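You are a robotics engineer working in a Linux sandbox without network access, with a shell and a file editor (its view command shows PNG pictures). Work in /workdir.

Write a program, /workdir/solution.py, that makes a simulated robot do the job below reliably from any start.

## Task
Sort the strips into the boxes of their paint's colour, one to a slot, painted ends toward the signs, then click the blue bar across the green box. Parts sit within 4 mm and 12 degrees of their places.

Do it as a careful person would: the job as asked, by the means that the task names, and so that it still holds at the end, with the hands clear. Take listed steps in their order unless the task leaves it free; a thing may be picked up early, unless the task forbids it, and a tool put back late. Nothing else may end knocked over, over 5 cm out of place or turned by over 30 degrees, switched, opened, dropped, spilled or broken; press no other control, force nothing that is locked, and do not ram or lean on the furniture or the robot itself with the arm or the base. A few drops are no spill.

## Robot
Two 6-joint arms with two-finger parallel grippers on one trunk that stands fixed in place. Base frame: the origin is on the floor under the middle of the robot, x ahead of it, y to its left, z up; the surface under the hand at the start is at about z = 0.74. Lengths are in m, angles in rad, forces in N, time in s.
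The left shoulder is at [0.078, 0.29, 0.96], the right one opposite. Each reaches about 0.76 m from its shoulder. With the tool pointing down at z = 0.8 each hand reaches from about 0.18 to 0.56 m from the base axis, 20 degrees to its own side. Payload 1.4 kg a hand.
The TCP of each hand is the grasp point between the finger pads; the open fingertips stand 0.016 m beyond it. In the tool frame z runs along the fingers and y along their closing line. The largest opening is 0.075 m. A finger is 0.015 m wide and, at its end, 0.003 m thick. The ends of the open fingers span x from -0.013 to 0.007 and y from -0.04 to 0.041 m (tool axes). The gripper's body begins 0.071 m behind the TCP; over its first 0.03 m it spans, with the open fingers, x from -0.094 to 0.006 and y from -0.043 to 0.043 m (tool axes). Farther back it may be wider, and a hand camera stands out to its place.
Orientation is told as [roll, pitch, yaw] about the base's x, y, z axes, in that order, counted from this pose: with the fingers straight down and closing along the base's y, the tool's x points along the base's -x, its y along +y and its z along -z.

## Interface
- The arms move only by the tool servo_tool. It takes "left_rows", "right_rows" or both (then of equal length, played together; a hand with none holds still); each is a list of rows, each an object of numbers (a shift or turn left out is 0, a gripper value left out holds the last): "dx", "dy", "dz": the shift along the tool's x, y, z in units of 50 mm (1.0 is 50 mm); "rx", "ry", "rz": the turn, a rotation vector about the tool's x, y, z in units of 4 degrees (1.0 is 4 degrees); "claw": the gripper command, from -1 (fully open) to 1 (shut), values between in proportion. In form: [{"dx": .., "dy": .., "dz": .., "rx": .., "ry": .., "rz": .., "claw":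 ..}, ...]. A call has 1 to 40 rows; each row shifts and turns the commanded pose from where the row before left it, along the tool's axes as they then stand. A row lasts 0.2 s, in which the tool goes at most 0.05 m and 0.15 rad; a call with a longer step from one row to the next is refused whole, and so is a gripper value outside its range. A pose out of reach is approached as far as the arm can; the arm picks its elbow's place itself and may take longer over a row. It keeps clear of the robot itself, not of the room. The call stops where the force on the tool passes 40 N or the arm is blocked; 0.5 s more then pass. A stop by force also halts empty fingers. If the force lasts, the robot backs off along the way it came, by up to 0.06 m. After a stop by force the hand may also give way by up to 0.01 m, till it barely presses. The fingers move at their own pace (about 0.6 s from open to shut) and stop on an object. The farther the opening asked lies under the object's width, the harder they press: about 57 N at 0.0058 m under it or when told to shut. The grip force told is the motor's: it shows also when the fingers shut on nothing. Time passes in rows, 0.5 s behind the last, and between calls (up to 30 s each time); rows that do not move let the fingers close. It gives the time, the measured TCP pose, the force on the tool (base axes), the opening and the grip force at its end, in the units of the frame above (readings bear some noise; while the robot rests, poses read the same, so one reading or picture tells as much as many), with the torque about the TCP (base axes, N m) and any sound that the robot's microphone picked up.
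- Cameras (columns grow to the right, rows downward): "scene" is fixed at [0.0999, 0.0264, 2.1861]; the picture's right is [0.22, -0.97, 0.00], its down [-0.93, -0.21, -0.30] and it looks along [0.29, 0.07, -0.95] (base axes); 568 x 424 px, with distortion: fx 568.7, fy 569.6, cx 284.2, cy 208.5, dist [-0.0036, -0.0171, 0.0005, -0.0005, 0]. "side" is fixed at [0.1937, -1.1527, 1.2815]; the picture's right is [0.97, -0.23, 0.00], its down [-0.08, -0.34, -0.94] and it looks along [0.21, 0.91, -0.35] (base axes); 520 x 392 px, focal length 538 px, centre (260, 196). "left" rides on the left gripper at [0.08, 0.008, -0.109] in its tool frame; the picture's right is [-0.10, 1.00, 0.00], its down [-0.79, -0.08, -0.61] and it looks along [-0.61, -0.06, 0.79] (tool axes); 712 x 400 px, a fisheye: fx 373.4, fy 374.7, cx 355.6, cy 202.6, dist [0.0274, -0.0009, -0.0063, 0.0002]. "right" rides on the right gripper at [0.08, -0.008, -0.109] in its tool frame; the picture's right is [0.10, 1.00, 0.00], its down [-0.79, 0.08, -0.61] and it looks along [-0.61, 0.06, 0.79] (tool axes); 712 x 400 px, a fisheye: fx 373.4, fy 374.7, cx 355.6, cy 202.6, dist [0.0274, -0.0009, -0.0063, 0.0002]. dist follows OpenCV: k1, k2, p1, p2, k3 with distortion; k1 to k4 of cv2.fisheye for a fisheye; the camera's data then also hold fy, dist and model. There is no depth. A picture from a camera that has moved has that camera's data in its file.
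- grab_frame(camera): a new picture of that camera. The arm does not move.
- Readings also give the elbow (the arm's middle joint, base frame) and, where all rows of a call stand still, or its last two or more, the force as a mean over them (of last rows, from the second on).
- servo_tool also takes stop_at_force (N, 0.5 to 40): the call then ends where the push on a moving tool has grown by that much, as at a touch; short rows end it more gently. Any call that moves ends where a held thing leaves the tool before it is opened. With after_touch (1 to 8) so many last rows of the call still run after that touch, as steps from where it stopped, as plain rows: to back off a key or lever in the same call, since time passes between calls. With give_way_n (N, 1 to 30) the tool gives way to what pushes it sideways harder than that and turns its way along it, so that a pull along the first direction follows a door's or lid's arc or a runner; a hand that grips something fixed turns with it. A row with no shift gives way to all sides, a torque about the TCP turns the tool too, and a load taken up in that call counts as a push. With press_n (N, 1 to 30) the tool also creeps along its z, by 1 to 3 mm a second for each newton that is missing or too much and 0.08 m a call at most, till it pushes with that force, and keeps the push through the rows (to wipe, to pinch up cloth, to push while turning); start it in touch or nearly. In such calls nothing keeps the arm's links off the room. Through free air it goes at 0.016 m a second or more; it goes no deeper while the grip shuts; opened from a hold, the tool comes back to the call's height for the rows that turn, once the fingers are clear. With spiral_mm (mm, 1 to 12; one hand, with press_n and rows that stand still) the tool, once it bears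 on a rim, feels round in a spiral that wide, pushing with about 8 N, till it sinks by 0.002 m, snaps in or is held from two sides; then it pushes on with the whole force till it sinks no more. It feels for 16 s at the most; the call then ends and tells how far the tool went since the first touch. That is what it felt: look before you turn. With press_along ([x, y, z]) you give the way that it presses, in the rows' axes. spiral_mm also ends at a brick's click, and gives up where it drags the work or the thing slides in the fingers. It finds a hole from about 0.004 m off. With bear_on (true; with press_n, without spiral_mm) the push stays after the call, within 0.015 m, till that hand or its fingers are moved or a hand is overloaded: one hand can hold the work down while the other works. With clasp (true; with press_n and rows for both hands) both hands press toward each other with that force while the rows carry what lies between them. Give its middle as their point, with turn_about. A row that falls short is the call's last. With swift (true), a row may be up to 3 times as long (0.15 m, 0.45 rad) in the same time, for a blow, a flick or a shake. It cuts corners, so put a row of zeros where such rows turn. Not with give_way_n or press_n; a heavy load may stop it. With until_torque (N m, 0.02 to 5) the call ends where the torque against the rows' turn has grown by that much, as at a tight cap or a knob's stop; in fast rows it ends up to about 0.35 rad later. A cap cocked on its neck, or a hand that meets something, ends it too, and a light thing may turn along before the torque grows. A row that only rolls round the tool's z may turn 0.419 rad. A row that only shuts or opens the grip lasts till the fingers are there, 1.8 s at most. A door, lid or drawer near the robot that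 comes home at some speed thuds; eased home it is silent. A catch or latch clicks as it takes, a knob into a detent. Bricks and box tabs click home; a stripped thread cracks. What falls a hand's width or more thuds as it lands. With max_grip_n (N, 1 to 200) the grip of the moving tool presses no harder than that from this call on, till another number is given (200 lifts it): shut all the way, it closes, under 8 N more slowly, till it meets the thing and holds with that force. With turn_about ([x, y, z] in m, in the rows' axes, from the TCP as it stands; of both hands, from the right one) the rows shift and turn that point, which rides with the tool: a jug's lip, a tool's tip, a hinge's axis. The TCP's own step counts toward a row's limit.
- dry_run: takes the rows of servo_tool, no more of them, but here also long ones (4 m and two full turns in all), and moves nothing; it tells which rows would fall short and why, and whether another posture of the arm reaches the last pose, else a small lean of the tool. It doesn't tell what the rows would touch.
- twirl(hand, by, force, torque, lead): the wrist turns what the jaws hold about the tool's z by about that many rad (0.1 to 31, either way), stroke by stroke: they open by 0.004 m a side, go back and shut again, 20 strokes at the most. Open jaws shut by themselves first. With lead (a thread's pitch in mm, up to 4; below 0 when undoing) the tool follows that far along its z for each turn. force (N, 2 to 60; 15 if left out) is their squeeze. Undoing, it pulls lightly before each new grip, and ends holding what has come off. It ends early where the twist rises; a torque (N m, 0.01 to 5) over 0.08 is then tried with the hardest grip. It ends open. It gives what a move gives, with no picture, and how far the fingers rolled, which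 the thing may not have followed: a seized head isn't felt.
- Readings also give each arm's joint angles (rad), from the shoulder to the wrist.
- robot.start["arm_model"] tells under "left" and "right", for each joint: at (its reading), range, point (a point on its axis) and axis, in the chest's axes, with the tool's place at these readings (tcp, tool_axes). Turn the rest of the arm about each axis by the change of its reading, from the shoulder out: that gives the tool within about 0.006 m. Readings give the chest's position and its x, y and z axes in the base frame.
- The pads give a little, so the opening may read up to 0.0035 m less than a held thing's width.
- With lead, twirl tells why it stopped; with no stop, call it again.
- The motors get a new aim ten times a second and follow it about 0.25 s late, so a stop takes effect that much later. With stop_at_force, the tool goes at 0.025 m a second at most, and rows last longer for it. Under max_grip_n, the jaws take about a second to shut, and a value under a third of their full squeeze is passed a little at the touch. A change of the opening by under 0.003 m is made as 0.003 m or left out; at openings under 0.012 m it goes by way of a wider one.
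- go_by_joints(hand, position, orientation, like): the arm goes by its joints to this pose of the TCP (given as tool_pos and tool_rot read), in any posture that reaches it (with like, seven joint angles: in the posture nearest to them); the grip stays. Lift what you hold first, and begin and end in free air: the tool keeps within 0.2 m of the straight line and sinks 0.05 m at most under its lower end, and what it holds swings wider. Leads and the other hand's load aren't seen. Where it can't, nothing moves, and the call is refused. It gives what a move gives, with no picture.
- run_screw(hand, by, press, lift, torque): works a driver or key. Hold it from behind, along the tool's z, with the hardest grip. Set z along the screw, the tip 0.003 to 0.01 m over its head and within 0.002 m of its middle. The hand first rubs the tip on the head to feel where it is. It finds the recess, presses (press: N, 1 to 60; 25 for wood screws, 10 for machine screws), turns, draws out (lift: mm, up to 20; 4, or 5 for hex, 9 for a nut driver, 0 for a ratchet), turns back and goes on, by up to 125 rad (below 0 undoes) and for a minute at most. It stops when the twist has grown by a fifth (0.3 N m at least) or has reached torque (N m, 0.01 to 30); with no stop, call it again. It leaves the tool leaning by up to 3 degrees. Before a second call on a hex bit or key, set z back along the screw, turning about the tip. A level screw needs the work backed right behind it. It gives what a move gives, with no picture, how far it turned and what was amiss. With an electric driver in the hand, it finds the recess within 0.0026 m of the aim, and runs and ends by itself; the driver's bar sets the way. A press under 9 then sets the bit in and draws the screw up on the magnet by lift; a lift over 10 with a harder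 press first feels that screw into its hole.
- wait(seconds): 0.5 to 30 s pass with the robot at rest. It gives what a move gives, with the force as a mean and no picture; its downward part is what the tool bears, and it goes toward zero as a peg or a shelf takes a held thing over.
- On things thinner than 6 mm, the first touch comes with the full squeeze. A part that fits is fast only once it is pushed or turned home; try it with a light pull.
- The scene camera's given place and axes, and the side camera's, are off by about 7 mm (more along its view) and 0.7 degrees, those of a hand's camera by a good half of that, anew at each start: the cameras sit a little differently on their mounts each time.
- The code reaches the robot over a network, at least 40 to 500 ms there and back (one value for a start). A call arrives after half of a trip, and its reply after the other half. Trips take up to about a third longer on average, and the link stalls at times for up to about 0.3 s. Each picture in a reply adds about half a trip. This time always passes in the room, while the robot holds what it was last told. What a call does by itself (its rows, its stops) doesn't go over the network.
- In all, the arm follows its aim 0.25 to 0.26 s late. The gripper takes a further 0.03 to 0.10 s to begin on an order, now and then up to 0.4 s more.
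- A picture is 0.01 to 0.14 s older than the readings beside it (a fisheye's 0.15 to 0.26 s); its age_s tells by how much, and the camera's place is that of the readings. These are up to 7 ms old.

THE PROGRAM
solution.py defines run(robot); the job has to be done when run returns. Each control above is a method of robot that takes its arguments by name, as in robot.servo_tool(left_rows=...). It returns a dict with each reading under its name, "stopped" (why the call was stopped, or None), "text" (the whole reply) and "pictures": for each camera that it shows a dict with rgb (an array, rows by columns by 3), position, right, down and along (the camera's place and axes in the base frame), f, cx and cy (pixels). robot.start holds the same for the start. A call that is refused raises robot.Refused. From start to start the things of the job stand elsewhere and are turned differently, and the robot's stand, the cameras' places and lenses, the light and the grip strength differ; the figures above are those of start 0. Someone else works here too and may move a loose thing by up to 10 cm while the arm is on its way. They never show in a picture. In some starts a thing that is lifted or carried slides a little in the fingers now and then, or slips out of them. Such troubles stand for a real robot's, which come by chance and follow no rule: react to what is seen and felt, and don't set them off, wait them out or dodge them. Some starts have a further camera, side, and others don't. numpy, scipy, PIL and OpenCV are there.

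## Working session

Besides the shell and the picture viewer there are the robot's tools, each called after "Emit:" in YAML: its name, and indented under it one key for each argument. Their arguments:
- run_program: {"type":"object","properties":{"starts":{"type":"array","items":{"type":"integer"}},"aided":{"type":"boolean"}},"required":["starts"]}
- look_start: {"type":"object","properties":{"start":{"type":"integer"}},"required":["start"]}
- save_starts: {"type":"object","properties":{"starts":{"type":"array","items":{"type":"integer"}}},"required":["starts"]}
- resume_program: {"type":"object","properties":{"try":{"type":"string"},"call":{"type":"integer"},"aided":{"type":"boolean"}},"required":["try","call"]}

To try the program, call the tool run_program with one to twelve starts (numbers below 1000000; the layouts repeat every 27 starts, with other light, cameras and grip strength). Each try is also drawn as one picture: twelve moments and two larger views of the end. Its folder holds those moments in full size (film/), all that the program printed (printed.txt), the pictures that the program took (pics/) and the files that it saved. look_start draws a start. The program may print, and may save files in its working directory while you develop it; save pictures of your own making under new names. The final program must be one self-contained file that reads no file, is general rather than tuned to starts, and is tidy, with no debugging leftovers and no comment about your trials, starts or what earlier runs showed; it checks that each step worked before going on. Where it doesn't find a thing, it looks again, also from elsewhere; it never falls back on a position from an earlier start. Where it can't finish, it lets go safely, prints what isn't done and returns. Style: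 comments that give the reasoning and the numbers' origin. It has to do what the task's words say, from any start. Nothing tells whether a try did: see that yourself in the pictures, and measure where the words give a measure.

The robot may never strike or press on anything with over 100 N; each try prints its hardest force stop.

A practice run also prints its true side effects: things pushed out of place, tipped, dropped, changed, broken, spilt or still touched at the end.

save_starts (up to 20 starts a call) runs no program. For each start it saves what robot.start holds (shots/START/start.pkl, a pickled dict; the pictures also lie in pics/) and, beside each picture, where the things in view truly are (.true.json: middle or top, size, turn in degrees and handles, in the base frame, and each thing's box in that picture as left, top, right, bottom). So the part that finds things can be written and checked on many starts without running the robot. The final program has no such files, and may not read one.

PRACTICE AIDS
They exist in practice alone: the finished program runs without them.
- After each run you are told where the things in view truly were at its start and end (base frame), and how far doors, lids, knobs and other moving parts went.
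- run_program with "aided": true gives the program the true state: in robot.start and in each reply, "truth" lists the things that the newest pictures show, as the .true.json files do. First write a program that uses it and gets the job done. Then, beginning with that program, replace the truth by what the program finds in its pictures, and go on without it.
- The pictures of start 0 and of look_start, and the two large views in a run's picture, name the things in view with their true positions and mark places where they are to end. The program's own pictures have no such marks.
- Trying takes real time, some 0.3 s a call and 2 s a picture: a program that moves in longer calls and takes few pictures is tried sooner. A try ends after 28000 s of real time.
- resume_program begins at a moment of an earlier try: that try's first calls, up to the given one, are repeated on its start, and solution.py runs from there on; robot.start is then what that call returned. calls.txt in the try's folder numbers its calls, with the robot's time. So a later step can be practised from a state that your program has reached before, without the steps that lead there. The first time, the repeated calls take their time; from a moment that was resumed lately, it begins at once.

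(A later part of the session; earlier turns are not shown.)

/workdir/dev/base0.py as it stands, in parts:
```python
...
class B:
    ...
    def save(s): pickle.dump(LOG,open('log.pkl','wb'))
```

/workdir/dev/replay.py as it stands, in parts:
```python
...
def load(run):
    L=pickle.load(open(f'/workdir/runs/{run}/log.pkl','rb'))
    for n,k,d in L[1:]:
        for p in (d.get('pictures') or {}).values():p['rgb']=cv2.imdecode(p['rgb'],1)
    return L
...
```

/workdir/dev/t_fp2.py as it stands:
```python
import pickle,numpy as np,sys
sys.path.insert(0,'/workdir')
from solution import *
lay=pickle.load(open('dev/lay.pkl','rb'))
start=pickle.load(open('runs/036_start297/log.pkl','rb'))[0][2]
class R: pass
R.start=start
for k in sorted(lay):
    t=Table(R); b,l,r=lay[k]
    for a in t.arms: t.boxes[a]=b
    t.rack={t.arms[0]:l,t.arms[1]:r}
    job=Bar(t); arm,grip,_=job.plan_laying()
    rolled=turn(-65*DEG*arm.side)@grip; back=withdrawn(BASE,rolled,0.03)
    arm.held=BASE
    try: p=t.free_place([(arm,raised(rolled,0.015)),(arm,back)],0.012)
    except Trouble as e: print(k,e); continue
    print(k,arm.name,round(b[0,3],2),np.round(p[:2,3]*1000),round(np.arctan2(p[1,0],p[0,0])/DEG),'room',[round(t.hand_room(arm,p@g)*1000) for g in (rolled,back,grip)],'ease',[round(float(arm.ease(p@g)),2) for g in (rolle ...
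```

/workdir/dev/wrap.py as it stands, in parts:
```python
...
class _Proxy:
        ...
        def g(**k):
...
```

View /workdir/v/a.png

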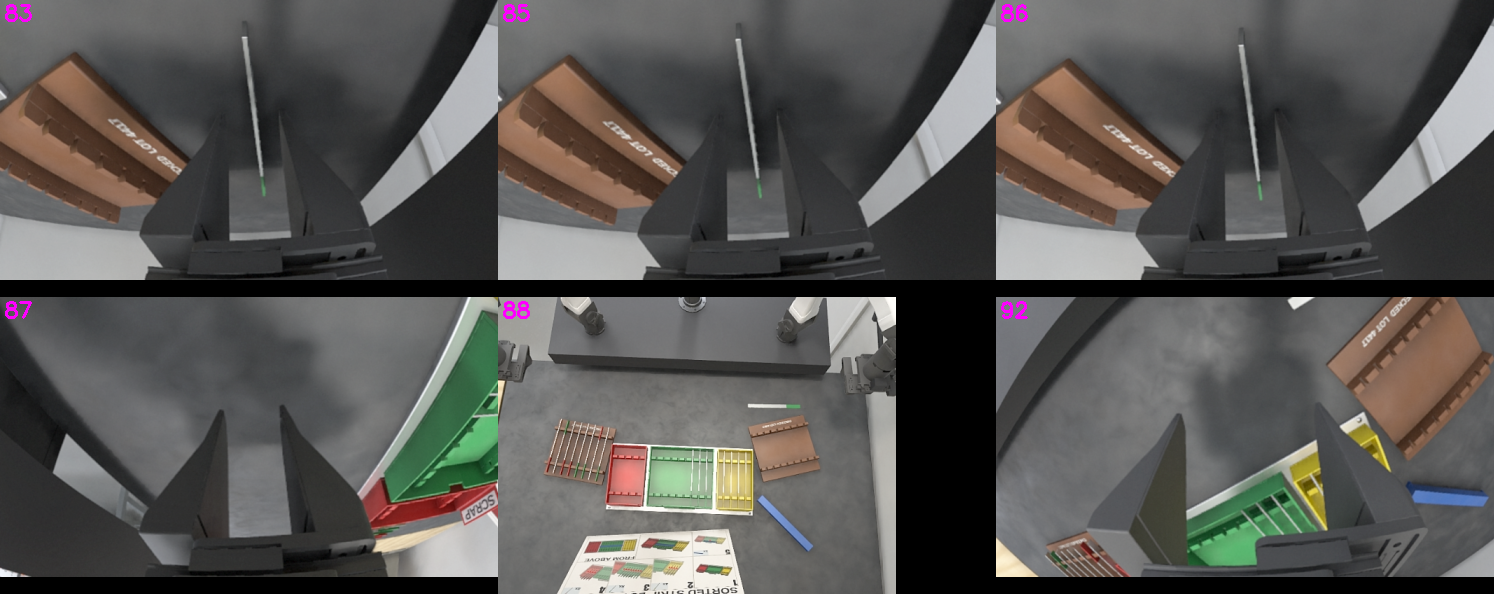

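```bash
cd /workdir && cat > dev/stop.py <<'EOF'
import sys,pickle,numpy as np
np.set_printoptions(precision=4,suppress=True,linewidth=200)
run=sys.argv[1];side=sys.argv[2];b=int(sys.argv[3]);a=int(sys.argv[4])
L=pickle.load(open(f'runs/{run}/log.pkl','rb'))
for i,(n,k,d) in enumerate(L):
    if d.get('stopped') and 'force' in str(d['stopped']):
        for j in range(i-b,i+a+1):
            n,k,d=L[j]
            rows=k.get(side+'_rows',[])
            print(j,n,len(rows),rows[0].get('claw') if rows else '',round(d['time'],1),d[side+'_tool_pos'],d[side+'_tool_rot'],'F',d[side+'_force'],'M',d[side+'_moment'],d[side+'_opening'],d[side+'_grasp_force'])
        print(L[i][2]['text'][:420]); print(L[i][2][side+'_joint angles'],L[i][1])
EOF
python dev/stop.py 051_start578 left 7 2 | cut -c1-330; python dev/stop.py 051_start571 right 7 2 | cut -c1-330
```

```text
526 servo_tool 2 None 742.5 [0.2616, -0.192, 0.7621] [0.007, -0.382, -1.249] F [-1.1, -1.6, 0.7] M [-0.02, 0.03, 0.04] 0.0297 0.0Traceback (most recent call last):
  File "/workdir/dev/stop.py", line 10, in <module>
    print(j,n,len(rows),rows[0].get('claw') if rows else '',round(d['time'],1),d[side+'_tool_pos'],d[side+'_tool_rot'],'F',d[side+'_force'],'M',d[side+'_moment'],d[side+'_opening'],d[side+'_grasp_force'])
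                                                                  ~^^^^^^^^
KeyError: 'time'
Traceback (most recent call last):
  File "/workdir/dev/stop.py", line 10, in <module>
    print(j,n,len(rows),rows[0].get('claw') if rows else '',round(d['time'],1),d[side+'_tool_pos'],d[side+'_tool_rot'],'F',d[side+'_force'],'M',d[side+'_moment'],d[side+'_opening'],d[side+'_grasp_force'])
                                                                  ~^^^^^^^^
KeyError: 'time'
```

```bash
cd /workdir && sed -i "s/            rows=k.get/            if 'time' not in d: continue\n            rows=k.get/" dev/stop.py; python dev/stop.py 051_start578 left 6 2 | cut -c1-400; python dev/stop.py 051_start571 right 8 2 | cut -c1-400
```

```text
304 servo_tool 3 None 435.5 [0.2517, 0.2522, 0.761] [-0.03, -0.412, 1.583] F [-0.9, 1.3, 0.2] M [-0.07, 0.03, 0.02] 0.03 0.0
306 servo_tool 2 None 436.8 [0.2519, 0.2534, 0.7597] [-0.037, -0.414, 1.59] F [0.1, 0.0, 0.2] M [0.0, 0.02, 0.02] 0.03 0.1
307 servo_tool 2 None 437.8 [0.2539, 0.251, 0.7583] [-0.035, -0.412, 1.584] F [-1.5, 1.3, 2.8] M [-0.02, 0.0, 0.06] 0.03 0.1
308 servo_tool 2 None 438.8 [0.2534, 0.2521, 0.758] [-0.035, -0.412, 1.589] F [2.0, -1.6, 17.0] M [-0.07, 0.27, 0.03] 0.0297 0.0
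310 servo_tool 4 1.0 439.9 [0.2491, 0.2521, 0.7582] [-0.014, -0.41, 1.571] F [-1.6, 0.1, 2.6] M [-0.01, -0.03, 0.01] 0.0027 0.1
311 servo_tool 8 None 442.1 [0.2522, 0.2522, 0.8459] [-0.026, -0.405, 1.574] F [0.4, -0.1, -1.7] M [-0.01, -0.01, 0.0] 0.0027 0.0
312 servo_tool 2 None 443.6 [0.2541, 0.2512, 0.86] [-0.039, -0.402, 1.578] F [0.8, 0.2, 0.0] M [0.0, -0.05, 0.01] 0.0027 0.1
time: 439.9
left_tool_pos: [0.2491, 0.2521, 0.7582]
left_tool_rot: [-0.014, -0.41, 1.571]
left_force: [-1.6, 0.1, 2.6]
left_mean force: [1.06, -1.44, 16.48]
left_moment: [-0.01, -0.03, 0.01]
left_opening: 0.0027
left_grasp_force: 0.1
left_joint angles: [0.375, 0.232, 0.0, 2.604, 0.45, 1.955, 1.972]
left_elbow: [0.135, 0.27, 1.217]
right_tool_pos: [0.2466, -0.465, 0.9841]
right_tool_rot: [-0.051, 0.004, 0.009]
right_f
[0.375, 0.232, 0.0, 2.604, 0.45, 1.955, 1.972] {'left_rows': [{'dx': 4.440892098500626e-15, 'dy': 4.440892098500626e-15, 'dz': 2.220446049250313e-15, 'rx': -5.4515028859773164e-15, 'ry': 3.0087827868293374e-14, 'rz': 1.68917724825201e-14, 'claw': 1.0}, {'dx': 0.0, 'dy': 0.0, 'dz': 0.0, 'rx': -4.772496598794239e-17, 'ry': 0.0, 'rz': -2.7403858784985752e-18}, {'dx': 0.0, 'dy': 0.0, 'dz': 0.0, 'rx': 
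525 servo_tool 3 None 741.4 [0.2589, -0.1943, 0.7637] [-0.004, -0.384, -1.244] F [1.4, -0.1, -0.8] M [0.0, 0.0, -0.02] 0.0297 0.1
526 servo_tool 2 None 742.5 [0.2616, -0.192, 0.7621] [0.007, -0.382, -1.249] F [-1.1, -1.6, 0.7] M [-0.02, 0.03, 0.04] 0.0297 0.0
528 servo_tool 2 None 743.9 [0.2608, -0.1921, 0.7609] [0.011, -0.381, -1.252] F [0.7, 0.0, 2.3] M [0.0, 0.04, 0.04] 0.0297 0.1
529 servo_tool 2 None 744.9 [0.2651, -0.1917, 0.7602] [0.012, -0.38, -1.258] F [-1.0, -0.6, 1.2] M [0.05, 0.0, -0.03] 0.0297 0.0
530 servo_tool 2 None 746.0 [0.2613, -0.1922, 0.7576] [0.005, -0.382, -1.248] F [-0.3, -0.5, 1.7] M [0.0, -0.01, -0.03] 0.0297 0.0
531 servo_tool 2 None 747.0 [0.2613, -0.1922, 0.7571] [0.005, -0.384, -1.248] F [-0.4, -0.2, 9.0] M [0.02, 0.13, -0.05] 0.0297 0.0
533 servo_tool 4 1.0 748.4 [0.2601, -0.1923, 0.7574] [0.0, -0.382, -1.243] F [-0.2, 0.2, 4.0] M [0.01, 0.04, 0.01] 0.0022 0.0
534 servo_tool 8 None 750.7 [0.2614, -0.1911, 0.8459] [0.012, -0.381, -1.241] F [0.7, -0.4, -1.5] M [-0.01, -0.03, 0.01] 0.0022 0.1
535 servo_tool 2 None 752.1 [0.2628, -0.1915, 0.8602] [0.015, -0.379, -1.244] F [1.1, 0.9, -1.5] M [0.03, 0.03, -0.02] 0.0022 0.0
time: 748.4
left_tool_pos: [0.2397, 0.4474, 0.9792]
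left_tool_rot: [-0.056, 0.019, 0.042]
left_force: [0.1, 0.9, 0.3]
left_mean force: [-0.05, 0.32, 0.09]
left_moment: [-0.02, -0.02, -0.01]
left_opening: 0.075
left_grasp_force: 0.0
left_joint angles: [-0.611, 0.03, 0.0, 1.803, 1.356, 1.534, -0.569]
left_elbow: [0.083, 0.3162, 1.2241]
right_tool_pos: [0.2601, -0.1923, 0.7574]
right_tool_rot: [0.0, -0.382, -1.243]
righ
[0.583, 0.305, 0.0, 2.489, 0.449, 1.941, 1.845] {'right_rows': [{'dx': 0.0, 'dy': -5.551115123125783e-16, 'dz': 0.0, 'rx': 4.576791998588588e-15, 'ry': -4.497357825481256e-15, 'rz': -2.4357395051424667e-14, 'claw': 1.0}, {'dx': -2.220446049250313e-15, 'dy': 0.0, 'dz': 0.0, 'rx': -1.1519106681576935e-17, 'ry': 0.0, 'rz': 4.653791667244678e-18}, {'dx': 0.0, 'dy': 0.0, 'dz': -2.220446049250313e-15, '
```

```bash
cd /workdir && ls -la dev/t_flat.py dev/t_fp.py dev/t_fp2.py dev/t_res.py; cat dev/t_flat.py | head -70; cat dev/t_res.py | head -40; grep -l -i 'flat' runs/*/printed.txt runs/*/notes.txt 2>/dev/null | head
```

```text
-rw-r--r-- 1 agent agent  880 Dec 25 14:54 dev/t_flat.py
-rw-r--r-- 1 agent agent 1760 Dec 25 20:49 dev/t_fp.py
-rw-r--r-- 1 agent agent  871 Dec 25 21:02 dev/t_fp2.py
-rw-r--r-- 1 agent agent 1147 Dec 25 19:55 dev/t_res.py


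def run(robot):
    table = Table(robot)
    table.survey()
    strips = Strips(table)
    arm = table.arms[0]
    def pictures():
        for view in table.overviews(arm):
            pass
    slots = list(table.waiting[arm])
    strips.pick(arm, slots[0], LEAST_TILT); strips.lift(arm)
    x, y = table.boxes[arm][:2, 3]
    first = table.put_down(arm, shift(x - 0.22, y + 0.2, TABLE + 6 * MM) @ turn(yaw=-1.0))
    note('first', first[:3, 3] * 1000, heading(first) / DEG)
    strips.pick(arm, slots[1], LEAST_TILT); strips.lift(arm)
    second = shift(x - 0.22, y - 0.02, TABLE + 6 * MM) @ turn(yaw=-1.3)
    arm.travel(raised(second @ inverse(arm.held), 0.06))
    arm.held = None
    arm.grip(30 * MM)
    pictures()
    for s in (first, second):
        table.look_from(arm, arm.facing(s), 0.03, 0, 0.09)
        table.look_from(arm, s, 0.03, 0, 0.05)
    table.use(None)


def resumed(robot):
    start = dict(robot.wait(seconds=0.5))
    for name, side in (("left", 1), ("right", -1)):
        p = start[name + "_tool_pos"]
        if p[2] < 0.9:
            M = (turn(*start[name + "_tool_rot"]) @ DOWN)[:3, :3]
            d = M.T @ [0, 0, 0.4]
            robot.servo_tool(**{name + "_rows": [dict(dx=d[0], dy=d[1], dz=d[2])] * 4})
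        robot.go_by_joints(hand=name, position=[0.25, 0.46 * side, 0.98], orientation=[0, 0, 0], like=[-0.6 , 0.047, 0.0, 1.78, 1.307, 1.585, -0.574])
    start = dict(robot.wait(seconds=0.5))
    start["pictures"] = {n: robot.grab_frame(camera=n)["pictures"][n] for n in ("left", "right")}
    robot.start = start
    _LOG[0] = ("start", {}, start); del _LOG[1:]; _Proxy.npic = 0
    table = Table(robot)
    for arm in table.arms:
        arm.aim = shift(0.25, 0.46 * arm.side, 0.98) @ DOWN
    table.waiting = {arm: {} for arm in table.arms}
    global RACK_SEEN
    RACK_SEEN = 0.8
    table.survey()
    table.placed = [y for slots in BOX_SLOTS.values() for y in slots]
    return table


def run(robot):
    table = resumed(robot)
    Bar(table).install()
    table.use(None)
runs/013_start1/notes.txt
runs/014_start0/notes.txt
runs/014_start19/notes.txt
runs/014_start23/notes.txt
runs/014_start3/notes.txt
```

```bash
cd /workdir && cat > dev/gripf.py <<'EOF'
import sys,glob,pickle,re,numpy as np
rows=[]
for d in sorted(glob.glob('runs/04[259]_*')+glob.glob('runs/051_*')):
    L=pickle.load(open(d+'/log.pkl','rb'))
    last=None
    for i,(n,k,r) in enumerate(L[1:],1):
        if n!='servo_tool': continue
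        s='left' if 'left_rows' in k else 'right'
        R=k[s+'_rows']
        if R[0].get('claw')==1.0 and last is not None and abs(last[s+'_opening']-0.03)<0.002 and r[s+'_tool_pos'][2]<0.775 and r[s+'_opening']<0.005:
            p=np.array(r[s+'_tool_pos']);rad=np.hypot(p[0]-0.06,abs(p[1]*(1 if s=='left' else -1)-0.3))
            rows.append((rad,last[s+'_force'][2],r[s+'_mean force'][2],r[s+'_force'][2],bool(r['stopped']),r[s+'_opening'],int(d[5:8]),r[s+'_joint angles'][6]))
        last=r
rows=np.array(rows);np.save('/tmp/g.npy',rows)
for lo,hi in ((0,.22),(.22,.26),(.26,.3),(.3,.35),(.35,.45),(.45,1)):
    m=(rows[:,0]>=lo)&(rows[:,0]<hi);x=rows[m]
    if len(x): print(lo,hi,len(x),'before %.1f max %.1f | mean %.1f max %.1f | after %.1f max %.1f | stops %d'%(x[:,1].mean(),x[:,1].max(),x[:,2].mean(),x[:,2].max(),x[:,3].mean(),x[:,3].max(),x[:,4].sum()),'open',x[:,5].min(),x[:,5].max(),[int((x[:,6]==k).sum()) for k in (42,45,49,51)])
EOF
python dev/gripf.py
```

```text
0 0.22 10 before 8.9 max 17.0 | mean 9.0 max 16.5 | after 7.8 max 16.0 | stops 1 open 0.0009 0.0027 [0, 6, 0, 4]
0.22 0.26 23 before 9.1 max 15.4 | mean 8.9 max 15.7 | after 8.9 max 16.3 | stops 1 open 0.0008 0.0022 [5, 8, 2, 8]
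0.26 0.3 62 before 7.9 max 14.9 | mean 8.2 max 15.8 | after 8.2 max 16.7 | stops 0 open 0.0008 0.0012 [18, 20, 4, 20]
0.3 0.35 42 before 7.0 max 13.4 | mean 6.6 max 11.6 | after 6.8 max 12.3 | stops 0 open 0.0007 0.0012 [12, 14, 12, 4]
0.35 0.45 66 before 8.0 max 31.4 | mean 7.4 max 30.6 | after 7.6 max 30.8 | stops 0 open 0.0007 0.0012 [24, 11, 8, 23]
0.45 1 16 before 6.6 max 11.1 | mean 5.1 max 7.5 | after 5.6 max 8.7 | stops 0 open 0.0006 0.001 [4, 4, 4, 4]
```

```bash
cd /workdir && cat > solution.py <<'EOF'
import numpy as np
from scipy.spatial.transform import Rotation
def run(robot):
    def call(rows):
        return robot.servo_tool(left_rows=rows)
    def claw(mm, n): return call([dict(claw=1 - 2 * mm / 75)] + [dict(dx=0.0)] * (n - 1))
    def down(r, mm):
        M = Rotation.from_euler('xyz', r['left_tool_rot']).as_matrix() @ np.diag([-1., 1, -1])
        d = M.T @ [0, 0, -mm / 50]
        return call([dict(dx=d[0], dy=d[1], dz=d[2]), dict(dx=0.0)])
    def show(w, r): print(w, 'STOP' if r['stopped'] else 'ok', r['left_force'][2], r['left_opening'], end=' | ')
    for force in (12, 3, 12, 3):
        for i in range(6):
            if (force, i) != (12, 0) or 'r' in locals():
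                claw(7, 2); r = claw(30, 4)
                while r['left_force'][2] > force: r = down(r, -0.4)
                for _ in range(12):
                    if r['left_force'][2] > force - 2: break
                    r = down(r, 0.4)
                print('F', r['left_force'][2], end=' ')
            r = claw(0, 4); show('shut', r)
        print()
EOF
```

```text
(no output)
```

Emit:
resume_program:
  try: "051_start578"
  call: 309
  aided: true

```text
start 578: the program ran to its end; ended at 598 s after 125 calls; force stops 1, the hardest at 40 N; side effects: green strip is still touched; picture: runs/052_start578/film.png
truly, at the start (base frame, m): yellow-tipped strip middle [0.378, 0.384, 0.766], turned -75.0 degrees; green-tipped strip middle [0.384, 0.362, 0.766], turned -75.0 degrees; green-tipped strip middle [0.389, 0.341, 0.766], turned 105.0 degrees; yellow-tipped strip middle [0.395, 0.32, 0.766], turned -75.0 degrees; green-tipped strip middle [0.401, 0.299, 0.766], turned -75.0 degrees; yellow-tipped strip middle [0.407, 0.277, 0.766], turned 105.0 degrees; yellow-tipped strip middle [0.412, 0.256, 0.766], turned -75.0 degrees; green-tipped strip middle [0.418, 0.235, 0.766], turned -75.0 degrees; green-tipped strip middle [0.448, -0.254, 0.766], turned -98.0 degrees; red-tipped strip middle [0.445, -0.276, 0.766], turned 82.0 degrees; green-tipped strip middle [0.442, -0.298, 0.766], turned -98.0 degrees; green-tipped strip middle [0.439, -0.32, 0.766], turned -98.0 degrees; red-tipped strip middle [0.436, -0.341, 0.766], turned -98.0 degrees; red-tipped strip middle [0.433, -0.363, 0.766], turned -98.0 degrees; green-tipped strip middle [0.43, -0.385, 0.766], turned 82.0 degrees; red-tipped strip middle [0.427, -0.407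, 0.766], turned -98.0 degrees
truly, at the end (base frame, m): yellow-tipped strip middle [0.511, 0.186, 0.766], turned -90.0 degrees; green-tipped strip middle [0.511, 0.067, 0.766], turned -90.0 degrees; green-tipped strip middle [0.244, 0.283, 0.746], turned 0.0 degrees; yellow-tipped strip middle [0.512, 0.164, 0.766], turned -90.0 degrees; green-tipped strip middle [0.509, 0.045, 0.766], turned -90.0 degrees; yellow-tipped strip middle [0.511, 0.12, 0.766], turned -90.0 degrees; yellow-tipped strip middle [0.511, 0.142, 0.766], turned -90.0 degrees; green-tipped strip middle [0.51, 0.023, 0.766], turned -90.0 degrees; green-tipped strip middle [0.448, -0.254, 0.766], turned -98.0 degrees; red-tipped strip middle [0.445, -0.276, 0.766], turned 82.0 degrees; green-tipped strip middle [0.442, -0.298, 0.766], turned -98.0 degrees; green-tipped strip middle [0.439, -0.32, 0.766], turned -98.0 degrees; red-tipped strip middle [0.436, -0.341, 0.766], turned -98.0 degrees; red-tipped strip middle [0.433, -0.363, 0.766], turned -98.0 degrees; green-tipped strip middle [0.43, -0.385, 0.766], turned 82.0 degrees; red-tipped strip middle [0.427, -0.407, 0.766], turned -98.0 degrees
shut STOP 2.4 0.0027 | F 13.5 shut ok 9.8 0.0009 | F 11.3 shut ok 8.8 0.0009 | F 11.8 shut ok 7.7 0.0009 | F 11.1 shut ok 5.4 0.0009 | F 11.5 shut ok 12.9 0.0009 | 
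F 1.3 shut ok 1.4 0.0009 | F 1.5 shut ok 1.4 0.0009 | F 1.5 shut ok 2.9 0.0009 | F 2.8 shut ok 0.5 0.0009 | F 1.4 shut ok 0.3 0.0009 | F 1.1 shut ok 0.6 0.0009 | 
F 15.5 shut ok 14.2 0.0009 | F 11.4 shut ok 9.4 0.0009 | F 11.0 shut ok 8.7 0.0009 | F 13.5 shut ok 11.1 0.0009 | F 10.4 shut ok 8.5 0.0009 | F 12.6 shut ok 6.7 0.0009 | 
F 1.6 shut ok -0.4 0.0009 | F 3.0 shut ok 0.4 0.0009 | F 3.7 shut ok 3.8 0.0009 | F 1.9 shut ok 1.3 0.0009 | F 1.2 shut ok -0.1 0.0009 | F 2.7 shut ok 0.3 0.0009 |
```

```bash
cd /workdir && cat > solution.py <<'EOF'
import numpy as np
from scipy.spatial.transform import Rotation
def run(robot):
    S = {}
    def call(rows, **k):
        S['r'] = robot.servo_tool(left_rows=rows, **k); return S['r']
    def step(v):
        M = Rotation.from_euler('xyz', S['r']['left_tool_rot']).as_matrix() @ np.diag([-1., 1, -1])
        d = M.T @ np.array(v) / 50
        return dict(dx=d[0], dy=d[1], dz=d[2])
    def claw(mm, n): return call([dict(claw=1 - 2 * mm / 75)] + [dict(dx=0.0)] * (n - 1))
    def feel(mm, n):
        rows = [step([0, 0, -0.03]) for _ in range(n)]; rows[0]['claw'] = 1 - 2 * mm / 75
        return call(rows, stop_at_force=12)
    claw(30, 1)
    claw(8, 3); claw(0, 3)
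    res = {}
    for i in range(10):
        for k, variant in enumerate('ABCD'):
            claw(7, 2); claw(30, 3)
            x = 0.2515 + 0.003 * (-1) ** (i + k)
            call([step([0, 0, 6]), dict(dx=0.0)])
            for _ in range(2):
                p = S['r']['left_tool_pos']
                call([step([(x - p[0]) * 1000, (0.252 - p[1]) * 1000, 0]), dict(dx=0.0)])
            for _ in range(14):
                if call([step([0, 0, -1.2]), dict(dx=0.0)])['left_force'][2] > 5: break
            if variant in 'BD':
                for _ in range(8):
                    if S['r']['left_force'][2] < 3: break
                    call([step([0, 0, 0.4]), dict(dx=0.0)])
            x0 = S['r']['left_tool_pos'][0]; stop = False
            if variant in 'CD': stop = feel(5, 3)['stopped']
            r = feel(0, 4)
            res.setdefault(variant, []).append('%s%s%.0f' % ('!' if stop else '', 'S' if r['stopped'] else '.', (x0 - 0.2515) * 1000))
            r = claw(0, 3)
            if r['left_opening'] > 0.003 or r['left_opening'] < 0.0005:
                print('lost', i, variant, r['left_opening'], res); return
    for v in res: print(v, ' '.join(res[v]))
EOF
```

```text
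(no output)
```

Emit:
resume_program:
  try: "051_start578"
  call: 309
  aided: true

```text
start 578: the program ran to its end; ended at 1117 s after 612 calls; force stops 0; side effects: green strip is still touched; picture: runs/053_start578/film.png
truly, at the start (base frame, m): yellow-tipped strip middle [0.378, 0.384, 0.766], turned -75.0 degrees; green-tipped strip middle [0.384, 0.362, 0.766], turned -75.0 degrees; green-tipped strip middle [0.389, 0.341, 0.766], turned 105.0 degrees; yellow-tipped strip middle [0.395, 0.32, 0.766], turned -75.0 degrees; green-tipped strip middle [0.401, 0.299, 0.766], turned -75.0 degrees; yellow-tipped strip middle [0.407, 0.277, 0.766], turned 105.0 degrees; yellow-tipped strip middle [0.412, 0.256, 0.766], turned -75.0 degrees; green-tipped strip middle [0.418, 0.235, 0.766], turned -75.0 degrees; green-tipped strip middle [0.448, -0.254, 0.766], turned -98.0 degrees; red-tipped strip middle [0.445, -0.276, 0.766], turned 82.0 degrees; green-tipped strip middle [0.442, -0.298, 0.766], turned -98.0 degrees; green-tipped strip middle [0.439, -0.32, 0.766], turned -98.0 degrees; red-tipped strip middle [0.436, -0.341, 0.766], turned -98.0 degrees; red-tipped strip middle [0.433, -0.363, 0.766], turned -98.0 degrees; green-tipped strip middle [0.43, -0.385, 0.766], turned 82.0 degrees; red-tipped strip middle [0.427, -0.407, 0.766], turned -98.0 degrees
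truly, at the end (base frame, m): yellow-tipped strip middle [0.511, 0.186, 0.766], turned -90.0 degrees; green-tipped strip middle [0.511, 0.067, 0.766], turned -90.0 degrees; green-tipped strip middle [0.251, 0.286, 0.746], turned -1.0 degrees; yellow-tipped strip middle [0.512, 0.164, 0.766], turned -90.0 degrees; green-tipped strip middle [0.509, 0.045, 0.766], turned -90.0 degrees; yellow-tipped strip middle [0.511, 0.12, 0.766], turned -90.0 degrees; yellow-tipped strip middle [0.511, 0.142, 0.766], turned -90.0 degrees; green-tipped strip middle [0.51, 0.023, 0.766], turned -90.0 degrees; green-tipped strip middle [0.448, -0.254, 0.766], turned -98.0 degrees; red-tipped strip middle [0.445, -0.276, 0.766], turned 82.0 degrees; green-tipped strip middle [0.442, -0.298, 0.766], turned -98.0 degrees; green-tipped strip middle [0.439, -0.32, 0.766], turned -98.0 degrees; red-tipped strip middle [0.436, -0.341, 0.766], turned -98.0 degrees; red-tipped strip middle [0.433, -0.363, 0.766], turned -98.0 degrees; green-tipped strip middle [0.43, -0.385, 0.766], turned 82.0 degrees; red-tipped strip middle [0.427, -0.407, 0.766], turned -98.0 degrees
A S1 .-4 S2 S-5 .2 S-3 .2 S-5 .2 S-2
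B .-4 .1 .-5 .3 .-4 .1 .-3 .4 .-4 .0
C .1 S-3 !.1 .-3 .0 !.-3 .1 .-5 !.4 !.-5
D .-5 .2 .-4 .0 .-4 .0 .-5 .2 .-4 .2
```

```bash
cd /workdir && cat src/[a-z]_*.py > solution.py; python - <<'EOF'
import glob,pickle,numpy as np
# force after relax in put_down
out=[]
for d in sorted(glob.glob('runs/051_*')):
    L=[x for x in pickle.load(open(d+'/log.pkl','rb'))[1:] if x[0]=='servo_tool']
    for a,b,c in zip(L,L[1:],L[2:]):
        s='left' if 'left_rows' in c[1] else 'right'
        cl=c[1][s+'_rows'][0].get('claw')
        if cl is not None and abs((1-cl)/2*75-6)<0.5 and a[2][s+'_force'][2]>10:
            out.append((a[2][s+'_force'][2],b[2][s+'_force'][2],1000*(b[2][s+'_tool_pos'][2]-a[2][s+'_tool_pos'][2]),1000*np.hypot(*np.subtract(b[2][s+'_tool_pos'],a[2][s+'_tool_pos'])[:2])))
out=np.array(out);print(len(out));print(np.percentile(out,[0,10,50,90,100],axis=0).round(1))
EOF
grep -h 'bar:see [0-9]' -m1 runs/04[6-9]_*/notes.txt | tr -s ' ' | cut -c1-110; sed -n '322,326p' runs/051_start578/calls.txt; grep -n 'grab' runs/051_start578/calls.txt | sed -n '86,90p'
```

```text
62
[[10.2 -1.5  0.4  0.2]
 [10.9 -0.7  0.7  0.5]
 [13.   1.2  1.1  1.1]
 [18.   4.9  1.7  2.7]
 [21.9 14.2  2.5  3.3]]
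[36 990] bar:see 1.0 [ -1.73 -0.48 -0.57 -1.22 -8.22 -13.35] [457.43 49.39 997.17]
[51 444] bar:see 1.0 [ 3.16 -6.03 -3.07 1.11 -12.17 -3.67] [410.17 2.52 989.12]
[91 587] bar:see 0.97 [-0.62 1.16 1.46 4.39 -6.66 8.43] [358.74 2.13 897.33]
[42 311] bar:see 0.93 [-1.23 0.41 -2.44 -7.91 7.36 4.7 ] [356.36 0.1 889.55]
[35 268] bar:see 0.92 [ -1.01 -2.31 -2.71 12.87 28.73 -10.71] [359.81 -4.99 894.46]
[43 323] bar:see 0.98 [ 2.45 -2.37 0.11 -20.5 -20.14 41.08] [358.93 -2.14 895.32]
[33 266] bar:see 0.88 [ -2.53 2.18 -3.76 -14.66 16.61 -13.88] [355.93 -5.41 897.16]
[33 993] bar:see 1.0 [ -1.56 1.91 -0.27 12.86 -9.95 -13.64] [460.57 51.33 948.03]
[151 1056] bar:see 0.59 [-4.11 -3.27 8.81 -0.49 4.87 20.26] [359.73 6.1 905.82]
[174 1028] bar:see 0.95 [ -3.38 2.52 -1.03 -12.15 47.22 -25.73] [361.8 3.98 896.44]
[218 1189] bar:see 0.98 [ 3.17 -1.27 0.73 4.42 -10.02 -4.17] [365.25 -3.79 898.59]
[178 970] bar:see 1.0 [ 2.56 -1.91 -2.61 -5.62 -1.11 -5.25] [461.02 2.97 942.93]
[180 1079] bar:see 0.97 [-2.49 2.12 -1.89 7.13 5.84 -2.43] [358.81 2.18 897.48]
322 462.0 s servo_tool
323 462.1 s grab_frame
324 463.9 s servo_tool
325 468.5 s servo_tool
326 468.6 s grab_frame
309:309 438.9 s grab_frame
323:323 462.1 s grab_frame
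326:326 468.6 s grab_frame
328:328 473.3 s grab_frame
330:330 477.4 s grab_frame
```

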